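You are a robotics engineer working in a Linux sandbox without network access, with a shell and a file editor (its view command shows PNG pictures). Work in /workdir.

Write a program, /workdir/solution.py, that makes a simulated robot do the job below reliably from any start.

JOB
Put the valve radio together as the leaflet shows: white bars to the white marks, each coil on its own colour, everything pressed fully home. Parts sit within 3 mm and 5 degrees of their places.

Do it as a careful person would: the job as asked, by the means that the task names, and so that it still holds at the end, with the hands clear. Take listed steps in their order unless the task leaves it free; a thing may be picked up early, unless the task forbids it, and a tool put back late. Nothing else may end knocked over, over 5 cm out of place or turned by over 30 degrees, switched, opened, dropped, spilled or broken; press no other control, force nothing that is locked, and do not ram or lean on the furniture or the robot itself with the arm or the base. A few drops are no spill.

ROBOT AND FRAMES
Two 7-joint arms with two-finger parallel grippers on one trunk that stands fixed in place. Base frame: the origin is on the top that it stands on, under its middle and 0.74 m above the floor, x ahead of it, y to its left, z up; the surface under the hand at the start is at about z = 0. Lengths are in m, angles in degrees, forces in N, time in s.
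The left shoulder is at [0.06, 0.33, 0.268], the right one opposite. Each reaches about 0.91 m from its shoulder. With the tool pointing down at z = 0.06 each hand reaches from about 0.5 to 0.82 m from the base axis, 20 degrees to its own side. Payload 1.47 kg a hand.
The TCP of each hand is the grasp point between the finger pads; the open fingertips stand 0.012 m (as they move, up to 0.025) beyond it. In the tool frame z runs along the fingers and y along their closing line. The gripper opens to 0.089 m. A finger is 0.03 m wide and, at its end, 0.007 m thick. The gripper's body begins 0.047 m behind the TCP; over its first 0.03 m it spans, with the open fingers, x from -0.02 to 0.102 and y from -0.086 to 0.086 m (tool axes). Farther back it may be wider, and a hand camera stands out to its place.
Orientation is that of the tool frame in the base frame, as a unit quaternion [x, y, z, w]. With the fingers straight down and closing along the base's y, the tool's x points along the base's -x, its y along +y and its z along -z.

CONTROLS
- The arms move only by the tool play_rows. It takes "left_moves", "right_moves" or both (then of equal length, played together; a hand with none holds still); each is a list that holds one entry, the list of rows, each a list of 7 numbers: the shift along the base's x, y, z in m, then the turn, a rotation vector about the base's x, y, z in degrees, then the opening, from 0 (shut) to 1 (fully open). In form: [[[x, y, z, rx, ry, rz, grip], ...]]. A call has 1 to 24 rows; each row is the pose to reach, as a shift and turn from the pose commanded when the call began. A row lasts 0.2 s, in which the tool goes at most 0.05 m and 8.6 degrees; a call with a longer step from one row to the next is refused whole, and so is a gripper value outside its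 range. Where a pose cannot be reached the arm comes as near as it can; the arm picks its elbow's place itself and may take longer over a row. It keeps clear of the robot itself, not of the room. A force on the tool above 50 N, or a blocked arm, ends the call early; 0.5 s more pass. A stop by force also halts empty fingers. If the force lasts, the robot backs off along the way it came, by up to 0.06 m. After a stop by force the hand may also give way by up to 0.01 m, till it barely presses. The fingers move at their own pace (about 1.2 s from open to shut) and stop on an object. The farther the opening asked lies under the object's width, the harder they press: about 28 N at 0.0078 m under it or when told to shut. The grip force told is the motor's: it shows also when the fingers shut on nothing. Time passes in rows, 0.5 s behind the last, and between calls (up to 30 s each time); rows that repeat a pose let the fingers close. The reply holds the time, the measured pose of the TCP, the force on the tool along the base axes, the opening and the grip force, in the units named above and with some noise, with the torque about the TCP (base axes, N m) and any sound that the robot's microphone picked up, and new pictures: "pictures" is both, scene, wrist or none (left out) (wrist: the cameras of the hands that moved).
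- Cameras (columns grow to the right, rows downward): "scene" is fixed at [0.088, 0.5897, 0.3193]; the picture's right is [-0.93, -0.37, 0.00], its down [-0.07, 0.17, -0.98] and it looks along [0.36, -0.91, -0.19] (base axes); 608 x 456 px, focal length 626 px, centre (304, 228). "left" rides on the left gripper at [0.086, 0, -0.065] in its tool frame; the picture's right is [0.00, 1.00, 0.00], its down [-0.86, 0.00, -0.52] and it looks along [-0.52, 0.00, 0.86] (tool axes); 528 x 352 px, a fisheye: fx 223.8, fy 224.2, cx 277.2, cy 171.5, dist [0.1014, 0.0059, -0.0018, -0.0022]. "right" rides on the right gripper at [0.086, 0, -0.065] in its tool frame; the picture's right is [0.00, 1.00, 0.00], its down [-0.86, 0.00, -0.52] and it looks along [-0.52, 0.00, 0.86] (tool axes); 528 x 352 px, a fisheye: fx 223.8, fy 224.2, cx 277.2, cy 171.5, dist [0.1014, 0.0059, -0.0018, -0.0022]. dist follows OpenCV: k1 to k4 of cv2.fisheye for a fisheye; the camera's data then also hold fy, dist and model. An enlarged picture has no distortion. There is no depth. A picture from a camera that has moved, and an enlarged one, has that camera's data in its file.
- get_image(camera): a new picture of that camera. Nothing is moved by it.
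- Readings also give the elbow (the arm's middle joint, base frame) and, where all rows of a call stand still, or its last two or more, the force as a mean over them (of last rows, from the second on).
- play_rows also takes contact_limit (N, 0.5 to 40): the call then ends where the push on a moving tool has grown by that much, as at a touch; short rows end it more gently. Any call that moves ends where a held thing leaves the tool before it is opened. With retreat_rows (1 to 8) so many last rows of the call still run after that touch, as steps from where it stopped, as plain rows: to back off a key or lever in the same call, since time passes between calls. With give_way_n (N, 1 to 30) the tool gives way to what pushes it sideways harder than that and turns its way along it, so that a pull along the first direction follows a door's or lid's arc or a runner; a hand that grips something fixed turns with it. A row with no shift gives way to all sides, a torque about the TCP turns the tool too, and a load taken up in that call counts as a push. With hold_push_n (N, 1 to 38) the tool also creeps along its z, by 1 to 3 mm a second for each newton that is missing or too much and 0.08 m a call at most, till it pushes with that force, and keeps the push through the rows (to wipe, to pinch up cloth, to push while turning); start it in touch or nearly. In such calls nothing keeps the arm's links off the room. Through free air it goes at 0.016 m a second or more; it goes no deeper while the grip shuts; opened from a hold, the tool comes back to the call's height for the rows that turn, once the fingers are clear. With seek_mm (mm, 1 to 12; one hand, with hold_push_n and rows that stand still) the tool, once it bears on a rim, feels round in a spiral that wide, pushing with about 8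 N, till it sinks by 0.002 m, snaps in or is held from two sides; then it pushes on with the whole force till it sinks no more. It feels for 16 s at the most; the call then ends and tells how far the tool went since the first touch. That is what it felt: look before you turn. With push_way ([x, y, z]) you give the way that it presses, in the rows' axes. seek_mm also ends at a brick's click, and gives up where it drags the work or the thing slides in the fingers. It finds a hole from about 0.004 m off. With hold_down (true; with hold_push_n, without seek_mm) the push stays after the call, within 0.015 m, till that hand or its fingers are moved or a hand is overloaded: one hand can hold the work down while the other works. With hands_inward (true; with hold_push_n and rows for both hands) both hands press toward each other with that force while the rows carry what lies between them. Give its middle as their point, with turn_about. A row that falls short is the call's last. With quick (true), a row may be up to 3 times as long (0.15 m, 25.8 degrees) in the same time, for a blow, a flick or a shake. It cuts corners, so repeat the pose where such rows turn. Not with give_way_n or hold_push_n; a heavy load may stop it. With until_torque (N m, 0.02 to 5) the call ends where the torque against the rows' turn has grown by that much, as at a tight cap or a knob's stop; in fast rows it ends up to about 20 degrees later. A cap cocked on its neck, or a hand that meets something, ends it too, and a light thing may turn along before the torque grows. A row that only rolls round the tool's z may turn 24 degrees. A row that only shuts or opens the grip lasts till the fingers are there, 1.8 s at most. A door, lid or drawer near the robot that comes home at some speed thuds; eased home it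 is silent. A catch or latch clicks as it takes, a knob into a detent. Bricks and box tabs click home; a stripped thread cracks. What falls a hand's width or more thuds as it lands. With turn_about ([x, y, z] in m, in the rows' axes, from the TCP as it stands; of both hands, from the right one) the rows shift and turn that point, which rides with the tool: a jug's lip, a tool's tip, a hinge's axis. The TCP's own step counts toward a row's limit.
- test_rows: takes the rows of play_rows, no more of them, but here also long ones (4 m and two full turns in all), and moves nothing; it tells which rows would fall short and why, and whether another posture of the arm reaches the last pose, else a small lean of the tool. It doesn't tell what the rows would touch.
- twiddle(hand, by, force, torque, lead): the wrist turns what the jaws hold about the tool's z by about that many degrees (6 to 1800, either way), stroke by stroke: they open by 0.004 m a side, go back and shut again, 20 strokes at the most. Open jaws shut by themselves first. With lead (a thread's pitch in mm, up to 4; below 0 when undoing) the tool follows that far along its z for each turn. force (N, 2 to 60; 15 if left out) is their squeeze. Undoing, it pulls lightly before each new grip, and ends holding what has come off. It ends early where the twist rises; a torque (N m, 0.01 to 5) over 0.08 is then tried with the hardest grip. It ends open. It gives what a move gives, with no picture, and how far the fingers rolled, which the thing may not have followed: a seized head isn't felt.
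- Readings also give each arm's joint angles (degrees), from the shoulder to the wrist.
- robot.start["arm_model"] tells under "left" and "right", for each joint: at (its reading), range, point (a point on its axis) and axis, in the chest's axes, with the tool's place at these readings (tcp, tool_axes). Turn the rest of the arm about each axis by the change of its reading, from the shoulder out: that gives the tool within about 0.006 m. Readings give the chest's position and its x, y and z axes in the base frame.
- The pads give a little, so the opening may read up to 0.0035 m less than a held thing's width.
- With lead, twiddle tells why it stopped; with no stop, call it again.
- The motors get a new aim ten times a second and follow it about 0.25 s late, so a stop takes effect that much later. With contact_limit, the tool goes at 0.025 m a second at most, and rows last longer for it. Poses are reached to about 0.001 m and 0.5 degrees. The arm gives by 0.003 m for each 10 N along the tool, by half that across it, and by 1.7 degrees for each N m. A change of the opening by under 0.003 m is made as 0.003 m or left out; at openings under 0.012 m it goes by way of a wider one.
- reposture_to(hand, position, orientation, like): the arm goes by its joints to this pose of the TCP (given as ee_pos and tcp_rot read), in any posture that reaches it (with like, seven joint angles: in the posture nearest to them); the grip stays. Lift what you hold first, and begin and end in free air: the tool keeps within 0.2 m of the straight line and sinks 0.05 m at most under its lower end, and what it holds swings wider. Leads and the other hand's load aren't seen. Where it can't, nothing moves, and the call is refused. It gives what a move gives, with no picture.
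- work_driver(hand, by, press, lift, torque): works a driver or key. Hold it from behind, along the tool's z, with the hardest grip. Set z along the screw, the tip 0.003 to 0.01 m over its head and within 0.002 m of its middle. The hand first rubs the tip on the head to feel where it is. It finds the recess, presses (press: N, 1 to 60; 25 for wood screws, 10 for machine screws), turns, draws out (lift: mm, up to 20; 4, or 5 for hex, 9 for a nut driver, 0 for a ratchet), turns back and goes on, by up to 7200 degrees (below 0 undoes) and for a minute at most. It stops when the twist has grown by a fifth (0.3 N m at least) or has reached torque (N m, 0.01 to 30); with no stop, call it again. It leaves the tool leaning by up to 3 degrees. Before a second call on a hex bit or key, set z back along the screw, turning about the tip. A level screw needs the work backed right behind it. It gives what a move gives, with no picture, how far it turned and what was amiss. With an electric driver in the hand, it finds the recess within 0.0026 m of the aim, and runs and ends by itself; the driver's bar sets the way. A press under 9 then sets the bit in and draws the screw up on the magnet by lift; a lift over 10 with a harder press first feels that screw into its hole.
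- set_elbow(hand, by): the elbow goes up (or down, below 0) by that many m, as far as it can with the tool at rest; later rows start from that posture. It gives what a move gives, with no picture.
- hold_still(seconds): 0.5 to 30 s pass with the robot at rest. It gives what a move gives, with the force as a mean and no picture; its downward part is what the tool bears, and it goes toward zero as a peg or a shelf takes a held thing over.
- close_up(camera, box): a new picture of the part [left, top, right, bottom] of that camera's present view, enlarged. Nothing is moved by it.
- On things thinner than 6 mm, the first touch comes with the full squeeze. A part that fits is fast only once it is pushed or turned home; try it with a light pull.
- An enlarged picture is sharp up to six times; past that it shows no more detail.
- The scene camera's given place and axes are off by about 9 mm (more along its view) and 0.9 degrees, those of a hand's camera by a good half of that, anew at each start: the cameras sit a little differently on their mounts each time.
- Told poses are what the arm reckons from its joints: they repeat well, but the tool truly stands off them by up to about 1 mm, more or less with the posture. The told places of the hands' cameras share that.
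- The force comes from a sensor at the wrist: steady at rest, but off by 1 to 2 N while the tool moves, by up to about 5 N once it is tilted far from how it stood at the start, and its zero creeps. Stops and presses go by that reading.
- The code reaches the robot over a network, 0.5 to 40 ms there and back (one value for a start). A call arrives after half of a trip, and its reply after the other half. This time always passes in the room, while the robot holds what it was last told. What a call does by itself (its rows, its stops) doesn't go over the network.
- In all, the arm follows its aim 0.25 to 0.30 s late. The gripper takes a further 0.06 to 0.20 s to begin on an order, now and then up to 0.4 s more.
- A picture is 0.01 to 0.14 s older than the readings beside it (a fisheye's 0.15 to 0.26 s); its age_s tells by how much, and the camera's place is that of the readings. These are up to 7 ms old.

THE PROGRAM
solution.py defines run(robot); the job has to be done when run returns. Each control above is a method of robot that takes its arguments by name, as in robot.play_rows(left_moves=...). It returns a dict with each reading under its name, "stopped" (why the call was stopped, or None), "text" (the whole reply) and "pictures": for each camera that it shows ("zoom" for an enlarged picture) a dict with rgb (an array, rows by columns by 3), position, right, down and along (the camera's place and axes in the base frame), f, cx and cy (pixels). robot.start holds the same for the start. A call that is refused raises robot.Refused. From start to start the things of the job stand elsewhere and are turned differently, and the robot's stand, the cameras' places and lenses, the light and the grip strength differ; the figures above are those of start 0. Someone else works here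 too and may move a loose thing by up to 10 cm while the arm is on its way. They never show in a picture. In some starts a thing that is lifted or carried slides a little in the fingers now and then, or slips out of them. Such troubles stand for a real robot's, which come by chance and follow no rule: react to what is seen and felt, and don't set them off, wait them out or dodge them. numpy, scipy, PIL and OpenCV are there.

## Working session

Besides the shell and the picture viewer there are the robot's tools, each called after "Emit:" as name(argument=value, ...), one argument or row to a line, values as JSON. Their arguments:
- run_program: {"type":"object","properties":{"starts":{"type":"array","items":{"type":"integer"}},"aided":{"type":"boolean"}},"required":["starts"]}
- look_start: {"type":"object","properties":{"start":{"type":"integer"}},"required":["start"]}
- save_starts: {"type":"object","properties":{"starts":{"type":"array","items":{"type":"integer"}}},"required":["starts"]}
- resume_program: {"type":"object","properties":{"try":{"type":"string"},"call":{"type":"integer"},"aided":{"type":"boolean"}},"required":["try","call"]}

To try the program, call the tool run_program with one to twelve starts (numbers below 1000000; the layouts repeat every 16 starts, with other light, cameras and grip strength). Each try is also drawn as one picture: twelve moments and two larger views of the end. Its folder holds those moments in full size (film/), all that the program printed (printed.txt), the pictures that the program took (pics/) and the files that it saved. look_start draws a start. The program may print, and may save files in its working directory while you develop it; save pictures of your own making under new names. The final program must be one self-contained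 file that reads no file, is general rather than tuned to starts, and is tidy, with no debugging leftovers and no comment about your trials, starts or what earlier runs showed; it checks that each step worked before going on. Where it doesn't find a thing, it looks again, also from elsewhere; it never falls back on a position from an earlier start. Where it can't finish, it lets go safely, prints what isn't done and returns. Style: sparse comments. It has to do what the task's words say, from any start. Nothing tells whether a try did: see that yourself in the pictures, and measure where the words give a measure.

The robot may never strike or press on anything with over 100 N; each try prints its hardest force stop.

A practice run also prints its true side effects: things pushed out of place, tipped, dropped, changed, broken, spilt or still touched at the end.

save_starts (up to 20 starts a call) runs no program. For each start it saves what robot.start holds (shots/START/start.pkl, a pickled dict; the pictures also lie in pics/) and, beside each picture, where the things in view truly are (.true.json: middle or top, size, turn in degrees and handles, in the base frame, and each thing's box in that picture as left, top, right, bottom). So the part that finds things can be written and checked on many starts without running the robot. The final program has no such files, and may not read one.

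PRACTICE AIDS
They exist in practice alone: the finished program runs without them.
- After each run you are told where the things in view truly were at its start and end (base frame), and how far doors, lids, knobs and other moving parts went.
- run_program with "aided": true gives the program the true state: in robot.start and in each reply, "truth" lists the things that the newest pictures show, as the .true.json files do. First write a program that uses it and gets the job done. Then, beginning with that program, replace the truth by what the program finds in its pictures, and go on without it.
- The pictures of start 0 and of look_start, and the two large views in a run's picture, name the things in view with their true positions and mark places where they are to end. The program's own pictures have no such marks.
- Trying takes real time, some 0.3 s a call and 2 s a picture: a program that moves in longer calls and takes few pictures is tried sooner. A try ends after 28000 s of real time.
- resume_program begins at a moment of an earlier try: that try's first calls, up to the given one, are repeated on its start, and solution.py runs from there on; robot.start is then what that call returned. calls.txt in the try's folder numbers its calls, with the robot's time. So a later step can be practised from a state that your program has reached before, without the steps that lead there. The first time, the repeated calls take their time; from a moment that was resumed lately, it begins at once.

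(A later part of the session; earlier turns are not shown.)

```bash
cd /workdir && cat src/c_view.py src/d_shape.py src/e_fit.py src/f_find.py
```

```text
# ---------------------------------------------------------------- pictures

class View:
    """A picture and its camera; mount corrects the told pose and gain the colours."""

    def __init__(self, picture, mount, gain=1, screens=()):
        self.picture, self.screens = picture, list(screens)
        self.rgb = (picture['rgb'] * gain).astype(np.float32)
        axes = Rotation.from_matrix(np.c_[picture['right'], picture['down'], picture['along']])
        self.told = pose(np.multiply(picture['position'], 1000), axes.as_rotvec(degrees=True))
        self.frame = self.told @ mount
        soft = cv2.GaussianBlur(np.log(self.rgb + 30), (0, 0), 0.9)
        self.slopes = np.gradient(soft, axis=(1, 0))
        gx, gy = self.slopes
        ways = np.dstack([(gx * gx - gy * gy).sum(-1), 2 * (gx * gy).sum(-1)])
        self.grain = 0.002 + 2 * np.percentile(norm(np.dstack(self.slopes), axis=-1), 35)
        ways /= norm(ways, axis=-1, keepdims=True) + 2 * self.grain ** 2
        self.ways = cv2.GaussianBlur(ways, (0, 0), 1.5)  # edge directions, at twice their angle

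    def project(self, points, frame=None):
        lens = self.picture
        x, y, z = np.moveaxis(put(inv(self.frame if frame is None else frame), points), -1, 0)
        scale = 1 / np.maximum(z, 1)
        if lens.get('model') == 'fisheye':
            radius = np.hypot(x, y) + 1e-9
            angle = np.arctan2(radius, z)
            scale = angle * np.polyval([*lens['dist'][::-1], 1], np.minimum(angle, 1.3) ** 2) / radius
        return np.stack([lens['cx'] - 0.5 + lens['f'] * x * scale,
                         lens['cy'] - 0.5 + lens.get('fy', lens['f']) * y * scale], -1)

    def shows(self, pixels):
        return ((pixels > 2) & (pixels < np.array(self.rgb.shape[1::-1]) - 3)).all(-1)

    def sample(self, points):
        return lookup(self.rgb, self.project(points))


def lookup(image, pixels):
    return cv2.remap(image, pixels.astype(np.float32), None, cv2.INTER_CUBIC,
                     borderMode=cv2.BORDER_REPLICATE)


def grid(frame, half_x, half_y, pitch):
    """Points of the frame's xy plane; rows run along x, columns along y."""
    x, y = (np.arange(-round(half / pitch), round(half / pitch) + 1) * pitch for half in (half_x, half_y))
    return put(frame, np.stack(np.broadcast_arrays(x[:, None], y, 0), -1))


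# ---------------------------------------------------------------- the kit

BLACK, BROWN, RED, GREEN = (44, 41, 40), (110, 64, 44), (165, 55, 52), (45, 108, 63)
COPPER, METAL, GOLD, CREAM = (160, 85, 42), (141, 143, 155), (150, 120, 58), (205, 200, 180)
MAROON, YELLOW, WOOD, BLUE = (83, 58, 49), (215, 188, 65), (135, 100, 64), (102, 115, 124)
PAPER = (200, 201, 202)
PINS = [(6, 4.5, 1.6), (6, -4.5, 1.6), (-5, 6.5, 2), (-5, -6.5, 2)]  # x, y, radius


class Shape:
    """Edges (point, tangent, two normals, sharp) and paint (point, normal, colour) of a thing."""

    def __init__(self, *blocks):
        self.blocks = blocks
        *self.half, _, self.height, self.radius = np.max([*blocks, (0,) * 5], axis=0)
        self.edges, self.paint = np.zeros((0, 5, 3)), np.zeros((0, 3, 3))

    def solids(self, frame, grow=0):
        return [Solid(frame, (-x, -y, low - grow), (x, y, high + grow), radius + grow)
                for x, y, low, high, radius in self.blocks]

    def bounds(self, frame, margin):
        side = self.radius + max(self.half) + margin
        return put(frame, corners((-side, -side, -margin), (side, side, self.height + margin)))

    def add(self, name, *columns):
        rows = np.stack(np.broadcast_arrays(*columns), -2).reshape(-1, len(columns), 3)
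        setattr(self, name, np.r_[getattr(self, name), rows])

    def turned(self, *profile, centre=(0, 0, 0), step=5):
        """Adds a round body; each row is z, radius, whether it shows as a ring, colour above it."""
        out = about(Z, np.arange(0, 360, step)) @ X
        rings = [centre + z * Z + radius * out for z, radius, *_ in profile]
        normals = [unit(np.cross(np.cross(Z, out), b - a)) for a, b in zip(rings, rings[1:])]
        for (_, _, sharp, colour), a, b, below, above in zip(
                profile, rings, rings[1:], [-Z] + normals, normals):
            count = int(norm(b[0] - a[0]) / 1.5) + 1
            skin = a + (b - a) * ((np.arange(count) + 0.5) / count)[:, None, None]
            self.add('edges', a, np.cross(Z, out), below, above, sharp)
            self.add('edges', skin, unit(b - a), above @ about(Z, step / 2), above @ about(Z, -step / 2), 0)
            if colour:
                self.add('paint', skin[count // 2 % 2::2, ::3], above[::3], colour)
        return self

    def line(self, a, b, *normals):
        points = np.linspace(a, b, min(int(norm(np.subtract(b, a))), 80) + 2)[1:-1]
        self.add('edges', points, unit(np.subtract(b, a)), normals[0], normals[-1], 1)

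    def box(self, low, high, colour):
        centre, half = np.add(low, high) / 2, np.subtract(high, low) / 2
        faces = [X, Y, Z, -X, -Y, -Z]
        for i, a in enumerate(faces):
            u, v = half * faces[i - 1], half * faces[i - 2]
            spots = np.array(list(product(np.linspace(-0.8, 0.8, 6), repeat=2)))
            self.add('paint', centre + half * a + spots @ [u, v], a, colour)
            for b in faces[:i]:
                if not a @ b:
                    middle, reach = centre + half * (a + b), half * np.cross(a, b)
                    self.line(middle - reach, middle + reach, a, b)
        return self

    def pinned(self, length, pins):
        for x, y, radius in pins:
            self.turned((-length, radius / 3, 0, None), (2 - length, radius, 0, None), (0, radius, 0, None),
                        centre=(x, y, 0), step=30)
        return self

    def barred(self):
        for y in -2.9, 2.9:
            self.line((-15, y, 3), (-15, y, 17), -X)
        return self.pinned(13, PINS)


def valve(colour, height, radius):
    def glass(z, r, sharp=0):
        return 22 + z * (height - 22), r * radius, sharp, None

    shape = Shape((0, 0, 0, 30, 15), (0, 0, 30, 0.69 * height + 2, radius), (0, 0, 30, height, 0.78 * radius))
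    shape.turned(glass(0.667, 0.625, 1), glass(0.668, 0))
    return shape.turned(
        (0.2, 13.9, 1, colour), (22, 14.9, 1, None), (22, 13.2, 1, None), glass(0.455, 0.992),
        glass(0.55, 0.935), glass(0.7, 0.74), (height - 12.15, 0.732 * radius, 1, None),
        (height - 4.4, 0.585 * radius, 0, None), (height - 1.1, 0.33 * radius, 0, None),
        (height, 0, 0, None)).barred()


def coil(colour):
    return Shape((0, 0, 0, 56, 15.3)).turned(
        (0.7, 14.85, 1, colour), (19.2, 15.15, 1, COPPER), (37.4, 15.15, 1, colour),
        (56, 14.85, 1, colour), (56, 8, 1, colour), (56, 0, 0, None)).barred()


def knob(colour, radius):
    return Shape((0, 0, 0, 19, radius)).turned(
        (0, radius - 0.15, 1, colour), (17, radius - 0.15, 0, colour), (19, radius - 2.1, 1, colour),
        (19.2, 0.545 * radius, 1, GOLD), (19.3, 0, 0, None))


def can():
    return Shape((0, 0, 0, 73, 22.8)).turned(
        (0, 22.5, 0, None), (5, 22.5, 0, None), (5, 21.6, 0, METAL), (70, 21.6, 1, METAL),
        (73, 19, 1, METAL), (73, 0, 0, None))


def block(colour, x, y, height):
    return Shape((x, y, 0, height, 0)).box((0.5 - x, 0.5 - y, 0.6), (x - 0.5, y - 0.5, height - 0.6), colour)


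@dataclass(eq=False)
class Kind:
    name: str
    shape: Shape
    seats: list  # where its foot rests on the chassis when it is home
    slots: list  # where it stands in the rack
    hold: float  # height at which the pads bear
    depth: float  # how far beyond the TCP they do so
    stroke: float  # from first touch to home
    period: int  # turn after which it fits again; 0 if any turn fits


SMALL = Kind('small valve', valve(BLACK, 82, 16.5), [(55, 103, 45), (55, 37, 45), (55, -29, 45)],
             [(31, -93), (31, -33), (31, 93)], 49, 11, 13, 360)
BIG = Kind('big valve', valve(BROWN, 108, 21), [(55, -99, 45)], [(31, 31)], 61, 12, 13, 360)
RED_COIL = Kind('red coil', coil(RED), [(0, 95, 50)], [(-31, 31)], 46, 12, 13, 360)
GREEN_COIL = Kind('green coil', coil(GREEN), [(0, 18, 50)], [(-31, -93)], 46, 12, 13, 360)
CAN = Kind('can', can(), [(0, 95, 42), (0, 18, 42)], [], 57, 8, 8, 0)
CRYSTAL = Kind('crystal', block(MAROON, 6, 10.5, 29).pinned(10, [(0, -6.25, 1.3), (0, 6.25, 1.3)]),
               [(0, -50, 45)], [(-31, -33)], 24, 17, 10, 180)
PLUG = Kind('plug', block(YELLOW, 8.15, 10.5, 19).pinned(10, [(0, -5, 1.4), (0, 5, 1.4)]),
            [(0, -105, 45)], [(-31, 93)], 13, 17, 10, 180)
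BLACK_KNOB = Kind('black knob', knob(BLACK, 19), [(-57, -12, 45.5)], [], 11, 18, 10.5, 0)
CREAM_KNOB = Kind('cream knob', knob(CREAM, 12), [(-57, 92, 45.5), (-57, -98, 45.5)], [],
                  11, 18, 10.5, 0)
KINDS = [SMALL, BIG, RED_COIL, GREEN_COIL, CAN, CRYSTAL, PLUG, BLACK_KNOB, CREAM_KNOB]

RACK = block(WOOD, 56, 120, 20)
LEAFLET = Shape().box((0, -210, -0.2), (297, 210, 0), PAPER)
HOLES = np.array([np.add(seat, (x, y, 0)) for kind in KINDS[:4] for seat in kind.seats for x, y, _ in PINS]
                 + [(0, y, 45) for y in (-43.75, -56.25, -100, -110)]) + 0.2 * Z
DISCS = ([(*seat, 18.5, BLACK) for seat in SMALL.seats]
         + [(55, -99, 45, 18.5, BROWN), (0, 95, 50, 20, RED), (0, 18, 50, 20, GREEN),
            (-57, -12, 41, 26.4, CREAM)])


def chassis_shape():
    shape = block(BLUE, 85, 135, 40)
    for *top, radius, colour in DISCS:
        chamfer = 2 * (top[2] > 45)
        shape.turned((40 - top[2], radius, 1, None), (-chamfer - 0.1, radius, 0, None),
                     (0, radius - chamfer, 1, colour), (0, 12, 0, None), centre=top)
    for top in CRYSTAL.seats + PLUG.seats:
        shape.box(np.add(top, (-11, -13, -5)), np.add(top, (11, 13, 0)), CREAM)
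    for foot in BLACK_KNOB.seats + CREAM_KNOB.seats:
        shape.turned((0, 3, 0, GOLD), (9, 3, 0, GOLD), (10.5, 2, 1, GOLD), (10.5, 0, 0, None), centre=foot)
    return shape


CHASSIS = chassis_shape()


# ---------------------------------------------------------------- fitting shapes to pictures

def in_sight(view, points, screens):
    eye, clear = view.frame[:3, 3], view.shows(view.project(points))
    if len(points):
        reach = 2 + np.linspace(0, 1, 40) ** 1.5 * (norm(eye - points, axis=1)[:, None] - 50)
        rays = points[:, None] + reach[..., None] * unit(eye - points)[:, None]
        middle = rays.mean(0)
        girth = norm(rays - middle, axis=-1).max(0)
        for solid in *screens, *view.screens:
            close = solid.distance(middle) <= girth
            if close.any() and solid.distance(eye) > 0:
                clear &= solid.distance(rays[:, close]).min(1) > 0
    return clear


def outline(view, shape, frame, screens, most=1500):
    """The shape's visible edge points in its own frame, their pixels and their normals there."""
    point, tangent, a, b, sharp = shape.edges.transpose(1, 0, 2)
    ray = put(inv(frame), view.frame[:3, 3]) - point
    a, b = (a * ray).sum(1) > 0, (b * ray).sum(1) > 0
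    seen = np.flatnonzero((a != b) | (a & (sharp[:, 0] > 0)))
    seen = RANDOM.permutation(seen)[:most]
    seen = np.concatenate([
        group[in_sight(view, put(frame, point[group]), screens + shape.solids(frame, grow))]
        for group, grow in ((seen[point[seen, 2] >= 0], -4), (seen[point[seen, 2] < 0], 0))])
    pixels = view.project(put(frame, point[seen]))
    along = unit(view.project(put(frame, point[seen] + 0.1 * tangent[seen])) - pixels)
    return point[seen], pixels, along[:, ::-1] * (1, -1)


def edge_peaks(view, pixels, normals, offsets):
    """Strength and exact offset of the edges met on a walk along each normal."""
    if not len(pixels):
        return np.zeros((2, 0, len(offsets)))
    walk = pixels[:, None] + offsets[:, None] * normals[:, None]
    gx, gy = (lookup(slope, walk) for slope in view.slopes)
    nx, ny = normals.T[..., None, None]
    across, along = norm(gx * nx + gy * ny, axis=-1), norm(gx * ny - gy * nx, axis=-1)
    before, after = np.roll(across, 1, 1), np.roll(across, -1, 1)
    peak = (across >= before) & (across > after) & (abs(offsets) < offsets[-1])
    strength = np.maximum(across - 1.5 * along, 0) ** 1.5
    fraction = 0.5 * (after - before) / np.maximum(2 * across - before - after, 1e-9)
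    return peak * strength / (strength + view.grain ** 1.5), offsets + peak * fraction


def fit(views, shape, frame, spans, screens=(), pivot=None):
    """Moves the shape onto the edges in the views; gives its frame and the share of edges found.

    The spans say how far it may shift along and turn about the axes of the pivot frame."""
    pivot = frame if pivot is None else pivot
    basis = np.diag(spans)[np.flatnonzero(spans)]
    state, quality = np.zeros(len(basis)), 0

    def placed(values):
        return pivot @ pose(*np.split(values @ basis, 2)) @ inv(pivot) @ frame

    for stage in range(6):
        here, motions, found = placed(state), [], []
        outlines = [outline(view, shape, here, list(screens), 300 if stage < 4 else 1500) for view in views]
        for view, (points, pixels, normals) in zip(views, outlines):
            motions.append(np.transpose([
                ((view.project(put(placed(state + step), points)) - pixels) * normals).sum(1) / 0.01
                for step in 0.01 * np.eye(len(basis))]))
        motion = np.concatenate(motions)
        if len(motion) < 20:
            return frame, 0
        shares = np.concatenate([np.full(len(m), (len(m) + 20) ** -0.5) for m in motions])
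        shares /= shares.mean()
        reach = max(np.percentile(norm(motion, axis=1), 90) * 0.4 ** stage, 4)
        offsets = np.arange(-int(1.3 * reach) - 3, int(1.3 * reach) + 4)
        strength, offset = np.concatenate(
            [edge_peaks(view, *seen[1:], offsets) for view, seen in zip(views, outlines)], 1)
        strength *= shares[:, None]
        if stage < 4:
            blur = max(reach * 0.04 * len(basis), 1.5)
            bump = -(np.arange(-int(blur), int(blur) + 1) / blur) ** 2
            table = grey_dilation(strength, structure=bump[None], mode='constant')
            spread = inv(np.eye(len(basis)) * 3 + 5 * motion.T @ motion / len(motion) / reach ** 2)
            steps = RANDOM.multivariate_normal(0 * state, spread * (3 if stage == 0 else 1), 4000)
            steps[0] = 0
            score = sum(row.take((steps @ way + (0.5 - offsets[0])).astype(int), mode='clip')
                        for row, way in zip(table, motion)) / len(motion)
            step = steps[np.argmax(score - 0.02 * ((state + steps) ** 2).sum(1))]
        else:
            step = 0 * state
            for blur in 1.5, 1, 1, 0.7, 0.7, 0.7:
                weight = strength * np.exp(-0.5 * ((offset - (motion @ step)[:, None]) / blur) ** 2)
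                pull = 1 + 0.1 * weight.sum()
                step = np.linalg.solve(motion.T * weight.sum(1) @ motion + pull * np.eye(len(basis)),
                                       motion.T @ (weight * offset).sum(1) - pull * state)
            quality = (strength * (abs(offset - (motion @ step)[:, None]) < 1.5)).max(1).mean()
        state = state + step
    return placed(state), quality


def best_fit(views, shape, frames, spans, screens, pivot):
    """The best fit from the frames, the likeliest first, and from beginnings scattered round them."""
    results = []
    for frame, scatter in product(frames, (0, 0.5)):
        start = pivot @ pose(*np.split(scatter * RANDOM.normal(0, spans), 2)) @ inv(pivot) @ frame
        start = fit(views, shape, start, spans, screens, pivot)[0]
        results.append(fit(views, shape, start, spans, screens, pivot))
    return max(results, key=lambda result: result[1] - 0.004 * norm((result[0] - frames[0])[:3, 3]))


# ---------------------------------------------------------------- the chassis

def find_chassis(view):
    pitch = 3
    spots = grid(pose(), 85, 135, pitch)
    template = np.full(spots.shape, BLUE, np.float32)
    plates = [(*seat, 13, CREAM) for seat in CRYSTAL.seats + PLUG.seats]
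    for x, y, _, radius, colour in DISCS + plates:
        template[norm(spots - (x, y, 0), axis=-1) < radius] = colour
    best = 0, None
    for yaw in range(-180, 180, 4):
        points = grid(pose((320, -200, 43), yaw * Z), 400, 400, pitch)
        match = cv2.matchTemplate(view.sample(points), template, cv2.TM_CCOEFF_NORMED)
        _, score, _, (column, row) = cv2.minMaxLoc(match)
        if score > best[0]:
            centre = points[row + spots.shape[0] // 2, column + spots.shape[1] // 2]
            best = score, pose(centre * (1, 1, 0), yaw * Z)
    dbg('chassis match', best[0])
    return fit([view], CHASSIS, best[1], (6, 6, 0, 0, 0, 4))[0] if best[0] > 0.55 else None


def hole_centre(view, centre):
    """The point about which the picture is round, or None."""
    for _ in range(6):
        points = grid(pose(centre), 5.4, 5.4, 0.2)
        gx, gy = np.gradient(cv2.GaussianBlur(view.sample(points), (0, 0), 1), axis=(0, 1))
        offset = (points - centre)[..., None, :2]
        weight = np.sqrt(((4.5 - norm(offset, axis=-1)) / 0.6).clip(0, 1))
        rows = np.stack([gy * weight, -gx * weight], -1)
        misses, rows = (rows * offset).sum(-1).ravel(), rows.reshape(-1, 2)
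        centre = centre + np.r_[np.linalg.lstsq(rows, misses, rcond=None)[0], 0]
    return centre if (misses ** 2).sum() < 0.35 * (rows ** 2).sum() - 1 else None


def find_holes(view, chassis, screens=()):
    holes = put(chassis, HOLES)
    centres = {i: hole_centre(view, holes[i]) for i in np.flatnonzero(in_sight(view, holes, screens))}
    good = [i for i, centre in centres.items() if centre is not None and norm(centre - holes[i]) < 3]
    return HOLES[good], np.array([centres[i] for i in good]).reshape(-1, 3)


def calibrate(views, chassis):
    """Solves for the camera's mount and the chassis from the socket holes in several views."""
    seen = []
    for view in views:
        holes, centres = find_holes(view, fit([view], CHASSIS, chassis, (20, 20, 10, 0, 0, 3))[0])
        seen.append((holes, view.project(centres)))

    def misses(values):
        mount, shift, *sways = (pose(*pair) for pair in values.reshape(-1, 2, 3))
        return np.concatenate(
            [(view.project(put(chassis @ shift, holes), view.told @ sway @ mount) - pixels).ravel() / 0.1
             for view, sway, (holes, pixels) in zip(views, sways, seen)]
            + [values[8:11] / (1, 0.1, 0.1), (values[12:].reshape(-1, 2, 3) / [[0.2], [0.025]]).ravel()])

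    result = least_squares(misses, np.zeros(12 + 6 * len(views)), x_scale='jac')
    result = least_squares(misses, result.x, loss='soft_l1', x_scale='jac', max_nfev=40)
    mount, shift, *sways = result.x.reshape(-1, 2, 3)
    dbg('calib', [len(s[0]) for s in seen], mount.ravel(), (chassis @ pose(*shift))[:3, 3], shift[1], np.median(abs(result.fun)), abs(np.array(sways)).max((0, 2)))
    if sum(len(holes) > 7 for holes, _ in seen) < 4 or abs(np.array(sways)).max() > 2:
        raise Trouble('the views of the chassis do not agree')
    return pose(*mount), chassis @ pose(*shift)


def colour_gain(views, chassis):
    top = grid(chassis @ pose(40 * Z), 80, 130, 4)
    return BLUE / np.median(np.concatenate([v.sample(top)[v.shows(v.project(top))] for v in views]), 0)


# ---------------------------------------------------------------- finding things

def likeness(rgb, paint, turn):
    """How well colours match the paint; faces that do not look up are darker and less true."""
    up = (paint[:, 1] @ turn[2, :3]).clip(0)
    tone = np.log(paint[:, 2] * (0.55 + 0.45 * up[:, None]) + 12)
    off = np.log(np.maximum(rgb, 0) + 12) - tone
    spread = 0.12 - 0.07 * up + 0.25 * tone.std(-1)
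    return np.exp(-0.5 * (off.mean(-1) / 0.5) ** 2 - 0.5 * (off.std(-1) / spread) ** 2)


def resemblance(views, shape, turn, places):
    """How much the views look like the shape standing at each place, from 0 to 1."""
    paint = shape.paint[RANDOM.permutation(len(shape.paint))[:70]]
    edges = shape.edges[RANDOM.permutation(np.flatnonzero(shape.edges[:, 4, 0]))[:70]]
    scores = []
    for view in views:
        eyes = (view.frame[:3, 3] - places) @ turn

        def facing(points, normals):
            return (eyes @ normals.T - (points * normals).sum(1)).clip(0)

        def mean(values, pixels, weights):
            return (values * view.shows(pixels) * weights).sum(1) / (weights.sum(1) + 1e-6)

        pixels = view.project(places[:, None] + paint[:, 0] @ turn.T)
        colour = mean(likeness(lookup(view.rgb, pixels), paint, turn), pixels, facing(paint[:, 0], paint[:, 1]))
        pixels = view.project(places[:, None] + edges[:, 0] @ turn.T)
        seen = facing(edges[:, 0], edges[:, 2]) + facing(edges[:, 0], edges[:, 3]) > 0
        ahead = view.project(places[:, None] + (edges[:, 0] + edges[:, 1]) @ turn.T)
        ways = (lookup(view.ways, pixels) @ (-1, 1j) * (unit(ahead - pixels) @ (1, 1j)) ** 2).real
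        scores.append(colour * mean(ways, pixels, seen))
    return np.sort(scores, axis=0)[-2:].mean(0)


def paint_match(views, shape, frame, screens):
    total = weights = 1e-6
    for view in views:
        points = put(frame, shape.paint[:, 0])
        weight = (unit(view.frame[:3, 3] - points) * (shape.paint[:, 1] @ frame[:3, :3].T)).sum(1).clip(0)
        weight *= in_sight(view, points, screens)
        total += weight @ likeness(view.sample(points[None])[0], shape.paint, frame)
        weights += weight.sum() + 0.1
    return total / weights


def search(views, shape, turns, places, screens=(), count=6):
    """The likeliest frames of the shape among the turns and places, each with its score."""
    scores = np.array([resemblance(views, shape, turn[:3, :3], places + turn[:3, 3]) for turn in turns])
    results = []
    for _ in range(count):
        i, j = np.unravel_index(scores.argmax(), scores.shape)
        scores[:, norm(places - places[j], axis=1) < 20] = 0
        frame, quality = fit(views, shape, pose(places[j]) @ turns[i],
                             (5, 5, 0, 0, 0, 10 * (len(turns) > 1)), screens, pose(places[j]))
        results.append((quality * np.sqrt(paint_match(views, shape, frame, screens)), frame))
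    return sorted(results, key=lambda result: -result[0])


def bar_turn(view, frame, screens):
    """How far round from its expected side the white bar shows, or None."""
    angles = np.arange(-180, 180, 0.5)
    out = about(Z, angles) @ -X
    points = put(frame, 15.1 * out + np.linspace(4, 11, 5)[:, None, None] * Z)
    white = np.log(view.sample(points).min(-1).mean(0).clip(0) + 20)
    facing = (unit(view.frame[:3, 3] - points[2]) * (out @ frame[:3, :3].T)).sum(1)
    seen = (facing > 0.1) & in_sight(view, points[2], screens)

    def mean(low, high):
        return np.mean([np.roll(white, -i) for i in range(2 * low, 2 * high + 1)], axis=0)

    score = seen * (mean(-9, 9) - (mean(-17, -10) + mean(10, 17)) / 2)
    contrast = mean(-6, 6) - np.maximum(mean(-18, -13), mean(13, 18))
    return angles[score.argmax()] if score.max() > 0.2 and contrast[score.argmax()] > 0.25 else None


def find_wall(views, chassis):
    """The y at which the yellowish bench top ends on the right."""
    points = grid(pose(chassis[:3, 3] - 480 * Y), 150, 300, 2)
    warmth = []
    for view in views:
        rgb = np.log(view.sample(points).clip(0) + 12)
        warmth.append(np.ma.masked_array(rgb[..., 1] - rgb[..., 2], ~view.shows(view.project(points))))
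    warmth = np.ma.median(np.ma.concatenate(warmth), axis=0).filled(0)
    drops = [warmth[i:i + 5].mean() - warmth[max(i - 30, 0):i].max() for i in range(1, len(warmth))]
    return points[0, np.argmax(drops) + 1, 1]
```

```bash
cd /workdir && for d in runs/01[5-9]_*; do echo "$d: $(grep -c 'leant' $d/detail.txt) | $(grep -i 'hardest press' $d/detail.txt | head -1)"; done; ls runs/019_start42; head -c 3000 runs/019_start42/detail.txt
```

```text
runs/015_start3: 0 | 
runs/015_start4: 0 | 
runs/015_start5: 0 | 
runs/015_start6: 0 | 
runs/015_start7: 0 | 
runs/015_start8: 0 | 
runs/016_start5:  | 
runs/017_start10: 0 | 
runs/017_start11: 0 | 
runs/017_start3: 0 | 
runs/017_start5: 0 | 
runs/017_start6: 0 | 
runs/017_start9: 0 | 
runs/018_start32: 0 | 
runs/018_start33: 0 | 
runs/018_start34: 0 | 
runs/018_start35: 0 | 
runs/018_start36: 0 | 
runs/018_start37: 0 | 
runs/018_start38: 0 | 
runs/018_start39: 0 | 
runs/018_start40: 0 | 
runs/018_start41: 0 | 
runs/018_start43: 0 | 
runs/018_start46: 0 | 
runs/019_start42: 7 | 461 play_rows {'right_moves': ([0.0002, -0.0006, -0.1439, 0.0, 0.0, 0.0, 0.6472], 9)} -> ee_pos=[0.5042, -0.4706, 0.1181] tcp_rot=[0.703, 0.709, -0.033, 0.033] contact_force=[-0.3, -0.4, -0.5] ft_torque=[0.05, -0.02, 0.03] width=0.0577 joint angles=[-73.7, 13.9, 59.5, 127.6, -24.1, 46.4, -88.7] 677.0 ['the right forearm leant on something, up to 42 N', 'hardest press of base, trunk or arm so far: 36 N', 'stops so far: 3, the hardest at 50 N', 'stopped in row 9 (right hand): the arm was blocked (forearm on something outside); the commanded pose is now the measured one']
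runs/019_start44: 0 | 
runs/019_start45: 0 | 
runs/019_start47: 0 | 
runs/019_start48: 0 | 
runs/019_start51: 0 | 
runs/019_start52: 0 | 
runs/019_start53: 0 | 
runs/019_start54: 0 | 
runs/019_start55: 0 | 
runs/019_start59: 0 | 
runs/019_start62: 0 | 
S.pkl
calls.txt
detail.txt
film
film.png
log.txt
pics
printed.txt
solution.py
1 play_rows {'left_moves': ([-0.0421, 0.0, 0.0732, 0.0, 0.0, 0.0, 1.0], 4)} -> ee_pos=[0.2623, -0.3808, 0.3262] tcp_rot=[-0.001, 1.0, 0.002, 0.0] contact_force=[0.0, -0.1, 0.1] ft_torque=[0.02, 0.0, 0.0] width=0.0887 joint angles=[-60.1, -62.3, 23.2, 140.4, 20.8, 99.3, 134.5] 1.5 []
2 reposture_to {'hand': 'left', 'position': [0.38, 0.33, 0.35], 'like': [-0.0, -30.529, 0.0, 125.135, 0.0, 85.395, 90.0], 'orientation': [0.707, 0.707, -0.0, 0.0]} -> ee_pos=[0.2623, -0.3808, 0.3262] tcp_rot=[-0.001, 1.0, 0.002, 0.0] contact_force=[-0.1, 0.0, -0.1] ft_torque=[0.0, -0.02, 0.01] width=0.0887 joint angles=[-60.1, -62.3, 23.2, 140.4, 20.8, 99.3, 134.5] 6.6 []
3 reposture_to {'hand': 'right', 'position': [0.366, -0.264, 0.363], 'like': [-37.886, -24.436, 40.697, 110.251, 8.287, 104.159, 154.0], 'orientation': [-0.214, 0.966, -0.032, -0.144]} -> ee_pos=[0.3654, -0.2652, 0.3626] tcp_rot=[-0.213, 0.966, -0.032, -0.145] contact_force=[0.5, 0.1, -0.5] ft_torque=[-0.03, 0.1, 0.0] width=0.0887 joint angles=[-37.5, -24.4, 40.3, 110.3, 8.1, 104.2, 154.1] 8.9 []
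4 hold_still {'seconds': 0.5} -> ee_pos=[0.3654, -0.2651, 0.3627] tcp_rot=[-0.213, 0.966, -0.032, -0.145] contact_force=[0.2, 0.2, -0.6] ft_torque=[-0.04, 0.06, 0.01] width=0.0887 joint angles=[-37.5, -24.4, 40.4, 110.3, 8.1, 104.2, 154.1] 9.9 []
5 get_image {'camera': 'right'} -> None ['taken']
6 reposture_to {'hand': 'right', 'position': [0.336, 0.03, 0.17], 'like': [85.383, 26.123, -32.738, 96.394, 0.227, 88.228, 152.0], 'orientation': [-0.621, 0.74, -0.166, -0.198]} -> ee_pos=[0.336, 0.0293, 0.17] tcp_rot=[-0.621, 0.74, -0.165, -0.198] contact_force=[0.3, -0.6, -0.9] ft_torque=[0.01, 0.05, -0.02] width=0.0887 joint angles=[84.1, 25.6, -31.2, 96.6, -0.3, 88.2, 152.3] 18.1 []
7 hold_still {'seconds': 0.5} -> ee_pos=[0.336, 0.0293, 0.17] tcp_rot=[-0.621, 0.74, -0.165, -0.198] contact_force=[0.5, -0.7, -1.0] ft_torque=[0.02, 0.08, -0.04] width=0.0887 joint angles=[84.1, 25.6, -31.2, 96.6, -0.3, 88.2, 152.4] 19.1 []
8 close_up {'camera': 'right', 'box': [153, 0, 407, 254]} -> None ['1.63 times; it has an f, cx and cy of its own']
9 reposture_to {'hand': 'right', 'position': [0.252, -0.056, 0.164], 'like': [30.876, -32.47, 34.616, 157.415, -0.954, 42.261, 68.0], 'orientation': [0.984, -0.043, 0.173, 0.008]} -> ee_pos=[0.2519, -0.0559, 0.1639] tcp_rot=[0.984, -0.044, 0.174, 0.009] contact_force=[-0.5, -0.9, 0.3] ft_torque=[0.13, -0.05, 0.06] width=0.0887 joint angles=[30.4, -32.5, 35.0, 157.4, -0.6, 42.3, 67.8] 21.6 []
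10 hold_still {'seconds': 0.5} -> ee_pos=[0.2518, -0.0555, 0.1641] tcp_rot=[0.984, -0.045, 0.173, 0.008] contact_force=[-0.7, -0.5, 0.0] ft_torque=[0.08, -0.08, 0.04] width=0.0887 joint angles=[30.5, -32.4, 35.0, 157.3, -0.7, 42.3, 68.0] 22.6 []
11 close_up {'camera': 'right', 'box': [144, 0, 401, 256]} -> None ['1.61 times; it has an f, cx and cy of its own']
12 reposture_to {'hand': 'right', 'position': [0.32, -0.052, 0.2], 'like': [14.774, -11.301, 33.942, 130.621, -0.457, 66.231, -42.0], 'origrep: runs/016_start5/detail.txt: No such file or directory
grep: runs/016_start5/detail.txt: No such file or directory
```

```bash
cd /workdir && grep -n 'leant' runs/019_start42/detail.txt | cut -c1-60; sed -n '455,464p' runs/019_start42/detail.txt | cut -c1-520; grep -n -A14 '^can plan' runs/019_start42/log.txt | head -120 | cut -c1-170
```

```text
443:443 play_rows {'right_moves': ([0.0006, -0.0005, -0.1439
461:461 play_rows {'right_moves': ([0.0002, -0.0006, -0.1439
462:462 play_rows {'right_moves': ([0.0, 0.0, 0.024, 0.0, 0.
479:479 play_rows {'right_moves': ([0.0001, -0.0004, -0.1439
480:480 play_rows {'right_moves': ([0.0, 0.0, 0.024, 0.0, 0.
500:500 play_rows {'right_moves': ([0.0, 0.0, -0.0459, 0.0, 
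501:501 play_rows {'right_moves': ([0.0, 0.0, 0.024, 0.0, 0.
455 close_up {'camera': 'right', 'box': [133, 0, 423, 290]} -> None ['1.39 times; it has an f, cx and cy of its own']
456 play_rows {'right_moves': ([0.0, 0.0, 0.0, 0.0, 0.0, 0.0, 0.6472], 2)} -> ee_pos=[0.2614, -0.3947, 0.2681] tcp_rot=[0.703, 0.706, 0.063, -0.063] contact_force=[0.1, -0.6, 0.0] ft_torque=[0.08, 0.05, 0.03] width=0.0577 joint angles=[-9.4, -53.3, -12.8, 150.3, -0.5, 85.4, -107.0] 671.0 ['stops so far: 2, the hardest at 50 N']
457 reposture_to {'hand': 'right', 'position': [0.502, -0.472, 0.255], 'like': [-85.52, -8.185, 66.869, 116.307, 3.069, 65.341, -110.0], 'orientation': [0.706, 0.706, -0.031, 0.031]} -> ee_pos=[0.5027, -0.4714, 0.2557] tcp_rot=[0.706, 0.706, -0.032, 0.028] contact_force=[-0.2, -0.6, -0.6] ft_torque=[0.08, -0.01, 0.02] width=0.0577 joint angles=[-80.3, -6.2, 62.5, 115.8, 0.8, 65.8, -108.2] 673.2 ['stops so far: 2, the hardest at 50 N']
458 test_rows {'right_moves': ([0.0, 0.0, -0.1919, 0.0, 0.0, 0.0, 0.6472], 7)} -> None ['every row is in reach']
459 hold_still {'seconds': 0.5} -> ee_pos=[0.5022, -0.4716, 0.2554] tcp_rot=[0.706, 0.706, -0.031, 0.029] contact_force=[-0.1, -0.5, -0.7] ft_torque=[0.07, 0.02, 0.02] width=0.0577 joint angles=[-80.2, -6.4, 62.3, 116.0, 1.0, 65.7, -108.3] 674.2 ['stops so far: 2, the hardest at 50 N']
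460 close_up {'camera': 'right', 'box': [229, 57, 326, 153]} -> None ['5.05 times; it has an f, cx and cy of its own']
461 play_rows {'right_moves': ([0.0002, -0.0006, -0.1439, 0.0, 0.0, 0.0, 0.6472], 9)} -> ee_pos=[0.5042, -0.4706, 0.1181] tcp_rot=[0.703, 0.709, -0.033, 0.033] contact_force=[-0.3, -0.4, -0.5] ft_torque=[0.05, -0.02, 0.03] width=0.0577 joint angles=[-73.7, 13.9, 59.5, 127.6, -24.1, 46.4, -88.7] 677.0 ['the right forearm leant on something, up to 42 N', 'hardest press of base, trunk or arm so far: 36 N', 'stops so far: 3, the hardest at 50 N', 'stopped in row 9 (right hand): the arm was blocked (forearm on something
462 play_rows {'right_moves': ([0.0, 0.0, 0.024, 0.0, 0.0, 0.0, 0.6472], 6)} -> ee_pos=[0.5043, -0.4716, 0.1421] tcp_rot=[0.705, 0.708, -0.033, 0.033] contact_force=[0.3, -0.1, -0.7] ft_torque=[0.0, 0.07, 0.01] width=0.0577 joint angles=[-76.1, 10.0, 61.9, 126.4, -18.8, 49.0, -92.7] 678.8 ['the right forearm leant on something, up to 6 N', 'hardest press of base, trunk or arm so far: 36 N', 'stops so far: 3, the hardest at 50 N']
463 play_rows {'right_moves': ([0.0, 0.0, 0.1129, 0.0, 0.0, 0.0, 0.6472], 7)} -> ee_pos=[0.5043, -0.4716, 0.2549] tcp_rot=[0.705, 0.708, -0.033, 0.033] contact_force=[0.0, -0.4, -0.8] ft_torque=[0.05, 0.02, 0.02] width=0.0577 joint angles=[-78.2, -5.8, 60.8, 116.1, -0.1, 65.1, -107.7] 680.7 ['hardest press of base, trunk or arm so far: 36 N', 'stops so far: 3, the hardest at 50 N']
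464 play_rows {'right_moves': ([0.0, 0.0, 0.0, 0.0, 0.0, 0.0, 1.0], 2)} -> ee_pos=[0.5044, -0.4715, 0.2548] tcp_rot=[0.705, 0.708, -0.033, 0.033] contact_force=[-0.2, -0.5, -0.7] ft_torque=[0.06, -0.01, 0.02] width=0.0887 joint angles=[-78.2, -5.8, 60.8, 116.1, -0.1, 65.1, -107.7] 682.2 ['hardest press of base, trunk or arm so far: 36 N', 'stops so far: 3, the hardest at 50 N']
230:can plan (-180, 0, 0) -180 cost 1 tight 0 0 stops 0 0 lift 190 [ -8. -22.   1. 134.   0.  68.  -8.]
231-  jump [ 418. -379.  255.] [ -8. -22.   1. 134.   0.  68.  -8.] [ 2.  0. -2. -0. -0. -0.  0.]
232- locate [ 0.13 -0.42  0.  ] [ 418.34 -379.37    0.05] 0.0 q0.73 TRUTH screening can [ 420. -380.   37.] yaw 64.0 tilt 0
233- locate [ 0.61 -0.37  0.  ] [ 418.95 -379.74    0.05] 0.0 q0.65 TRUTH screening can [ 420. -380.   37.] yaw 64.0 tilt 0
234-  both [-0.79  0.25 -0.71] [ 418.16 -379.49   -0.66] q0.59
235- gripped 45.5 [-0.26 -0.01  0.26] [ 0.23 -0.11  0.23]
236-  jump [322.  30. 255.] [ 57.  -5.  -3. 119.  -0.  67.  54.] [-3. -0.  3.  0.  0. -0. -0.]
237- chassis [-0.03 -0.63] q0.68
238- chassis [0.11 0.  ] q0.50
239- in hand [ 0.45 -0.54 -0.4 ] [ 0.06 -0.32 -0.01] q0.72 at [321.72  30.26 130.24] 0.0 TRUTH screening can [323.  30. 167.] yaw 64.0 tilt 0
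240-   push [-0.3   0.26  1.14] [-0.2  0.   0.9] 0
241-  jump [322.  30. 214.] [ 55.  -4.  -1. 123.  -0.  60.  54.] [-4. -0.  4.  0.  0. -0. -0.]
242-   push [-0.29  0.06  1.14] [0.4 0.4 0.8] 0
243-   push [-0.19  0.46  1.04] [-0.2 -0.1  3.5] 0
244-   push [0.61 0.56 0.84] [-1.4 -0.9  6.9] 0
--
256:can plan (-90, -5, 0) -20 cost 6 tight 0 0 stops 3 0 lift 190 [ -85.   -8.   66.  116.    3.   65. -110.]
257-  jump [ 502. -472.  255.] [ -85.   -8.   66.  116.    3.   65. -110.] [ 5.  1. -5.  0. -1. -0.  1.]
258- locate [ 0.56 -0.52  0.  ] [ 502.38 -473.2     0.05] 0.0 q0.79 TRUTH screening can [ 503. -474.   37.] yaw 93.0 tilt 0
259-TROUBLE can the hand was stopped on its way
260-  jump [ 380. -195.  263.] [ 15. -39.  11. 149.  -0.  53.  24.] [-1. -0.  0. -0.  0. -0. -0.]
261-  jump [ 371. -401.  263.] [  0. -42. -18. 149.   1.  61. -50.] [ 0. -0. -0. -0.  0.  0.  0.]
262-  jump [ 262. -395.  268.] [ -11.  -53.  -12.  150.    0.   85. -108.] [ 2. -1. -1.  0. -1.  0.  1.]
263-rack 0.6140485814585778 [ 302.62 -370.57    0.05] -5.031527060247956
264- found crystal [(0.72, [269.0, -401.0])]
265- found plug [(0.65, [280.0, -275.0])]
266- found can [(0.59, [502.0, -473.0]), (0.16, [50.0, -520.0]), (0.1, [396.0, -305.0])]
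267- found black knob [(0.66, [436.0, -298.0]), (0.35, [150.0, 73.0]), (0.19, [444.0, -184.0])]
268- found cream knob [(0.61, [447.0, -182.0]), (0.49, [422.0, -249.0]), (0.12, [97.0, -285.0])]
269:can plan (-90, -5, 0) -20 cost 6 tight 0 0 stops 3 0 lift 190 [ -86.   -8.   67.  116.    3.   65. -110.]
270-  jump [ 502. -472.  255.] [ -86.   -8.   67.  116.    3.   65. -110.] [ 5.  2. -4. -1. -2.  0.  2.]
271- locate [ 0.19 -0.6   0.  ] [ 502.33 -473.19    0.05] 0.0 q0.79 TRUTH screening can [ 503. -474.   37.] yaw 93.0 tilt 0
272-TROUBLE can the hand was stopped on its way
273-  jump [ 380. -195.  263.] [ 15. -39.  11. 149.  -0.  53.  24.] [-0.  0.  0. -0.  0.  0. -0.]
274-  jump [ 371. -401.  263.] [  0. -42. -18. 149.   1.  61. -50.] [ 0.  0. -0. -0.  0.  0. -0.]
275-  jump [ 262. -395.  268.] [ -11.  -53.  -12.  150.    0.   85. -108.] [ 2. -0. -1.  0. -1. -0.  1.]
276-rack 0.59346659569088 [ 302.68 -370.73    0.05] -5.031527060247956
277- found crystal [(0.7, [269.0, -401.0])]
278- found plug [(0.66, [279.0, -275.0])]
279- found can [(0.61, [502.0, -473.0]), (0.15, [52.0, -519.0]), (0.1, [462.0, -357.0])]
280- found black knob [(0.69, [436.0, -298.0]), (0.21, [444.0, -184.0]), (0.19, [418.0, -250.0])]
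281- found cream knob [(0.61, [447.0, -182.0]), (0.52, [422.0, -249.0]), (0.13, [452.0, -526.0])]
282:can plan (-90, -5, 0) -20 cost 6 tight 0 0 stops 3 0 lift 190 [ -86.   -8.   67.  116.    3.   65. -110.]
283-  jump [ 502. -472.  255.] [ -86.   -8.   67.  116.    3.   65. -110.] [ 5.  2. -5. -0. -2.  0.  2.]
284- locate [ 0.05 -0.38  0.  ] [ 502.32 -473.01    0.05] 0.0 q0.79 TRUTH screening can [ 503. -474.   37.] yaw 93.0 tilt 0
285-TROUBLE can the hand was stopped on its way
286-  jump [ 380. -195.  263.] [ 15. -39.  11. 149.  -0.  53.  24.] [-0. -0.  0.  0.  0. -0. -0.]
287-  jump [ 371. -401.  263.] [  0. -42. -18. 149.   1.  61. -50.] [ 0.  0. -0. -0.  0.  0.  0.]
288-  jump [ 262. -395.  268.] [ -11.  -53.  -12.  150.    0.   85. -108.] [ 2. -0. -1.  0. -1. -0.  1.]
289-rack 0.6217190834493183 [ 302.68 -370.56    0.05] -5.031527060247956
290- found crystal [(0.71, [269.0, -401.0])]
291- found plug [(0.69, [279.0, -275.0])]
292- found can [(0.6, [502.0, -473.0]), (0.14, [511.0, -532.0]), (0.12, [479.0, -523.0])]
293- found black knob [(0.7, [436.0, -298.0]), (0.36, [179.0, 50.0]), (0.2, [444.0, -184.0])]
294- found cream knob [(0.61, [447.0, -182.0]), (0.52, [422.0, -249.0]), (0.12, [231.0, -524.0])]
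295:can plan (-90, -5, 0) -30 cost 6 tight 0 0 stops 3 0 lift 190 [ -77.   -6.   59.  116.    1.   65. -108.]
296-  jump [ 502. -472.  255.] [ -77.   -6.   59.  116.    1.   65. -108.] [ 3.  1. -3. -0. -1.  0.  1.]
297- locate [ 0.2  -0.82  0.  ] [ 502.28 -473.34    0.05] 0.0 q0.80 TRUTH screening can [ 503. -474.   37.] yaw 93.0 tilt 0
298- locate [ 0.14 -0.27  0.  ] [ 502.43 -473.61    0.05] 0.0 q0.66 TRUTH screening can [ 503. -474.   37.] yaw 93.0 tilt 0
299-  both [-0.11  0.28  0.15] [ 502.32 -473.33    0.2 ] q0.71
300-TROUBLE can the hand was stopped on its way
301-  jump [ 380. -195.  263.] [ 15. -39.  11. 149.  -0.  53.  24.] [-1. -0.  1. -0.  0.  0. -0.]
302-  jump [ 371. -401.  263.] [  0. -42. -18. 149.   1.  61. -50.] [ 0. -0. -0.  0. -0. -0.  0.]
303-  jump [ 262. -395.  268.] [ -11.  -53.  -12.  150.    0.   85. -108.] [ 2. -1. -1.  0. -1. -0.  1.]
304-rack 0.6247323175378565 [ 302.48 -370.71    0.05] -5.031527060247956
305- found crystal [(0.71, [268.0, -401.0])]
306- found plug [(0.66, [279.0, -276.0])]
307- found can [(0.6, [502.0, -473.0]), (0.15, [511.0, -533.0]), (0.14, [53.0, -519.0])]
308- found black knob [(0.69, [436.0, -298.0]), (0.33, [177.0, 51.0]), (0.21, [444.0, -184.0])]
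309- found cream knob [(0.58, [447.0, -182.0]), (0.53, [422.0, -249.0]), (0.12, [97.0, -285.0])]
310:can plan (30, 15, 0) 150 cost 10 tight 0 1 stops 0 0 lift 190 [ 41.  13. -59. 103.  -0.  80. 132.]
311-  jump [ 402. -271.  292.] [ 12. -26.  -2. 131.  -1.  75.  44.] [-1.  0.  1. -0.  0.  0. -0.]
312-  jump [ 504. -472.  255.] [ 41.  13. -59. 103.  -0.  80. 132.] [-2. -0.  2. -0. -1.  0.  0.]
313- locate [ 0.28 -0.39  0.  ] [ 502.22 -473.19    0.05] 0.0 q0.82 TRUTH screening can [ 503. -474.   37.] yaw 93.0 tilt 0
314- locate [ 0.39 -0.5   0.  ] [ 502.61 -473.68    0.05] 0.0 q0.80 TRUTH screening can [ 503. -474.   37.] yaw 93.0 tilt 0
315-  both [-0.02  0.02  0.04] [ 502.59 -473.66    0.09] q0.58
316- gripped 45.5 [-0.08 -0.18  0.38] [ 0.05  0.12 -0.09]
317-  jump [321. -46. 255.] [ 12. -24.  38. 133.   0.  64.  78.] [-0. -0.  0. -0. -0.  0.  0.]
318- chassis [-0.31 -0.01] q0.74
319- chassis [ 0.1  -0.13] q0.49
320- in hand [-0.34 -0.07 -0.24] [-0.06 -0.29 -0.  ] q0.76 at [321.83 -46.81 130.33] 120.1 TRUTH screening can [322. -47. 167.] yaw -147.0 tilt 0
321-   push [ 0.1  -0.02  1.31] [ 0.8 -0.1  1.6] 0
322-  jump [322. -47. 214.] [ 47. -15.   1. 135.   0.  60.  92.] [-2.  0.  2. -0.  1. -0. -0.]
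323-   push [0.36 0.36 0.92] [-0.7  0.1  2.4] 0
324-   push [0.66 0.56 0.82] [-1.1 -0.6  4.7] 0
```

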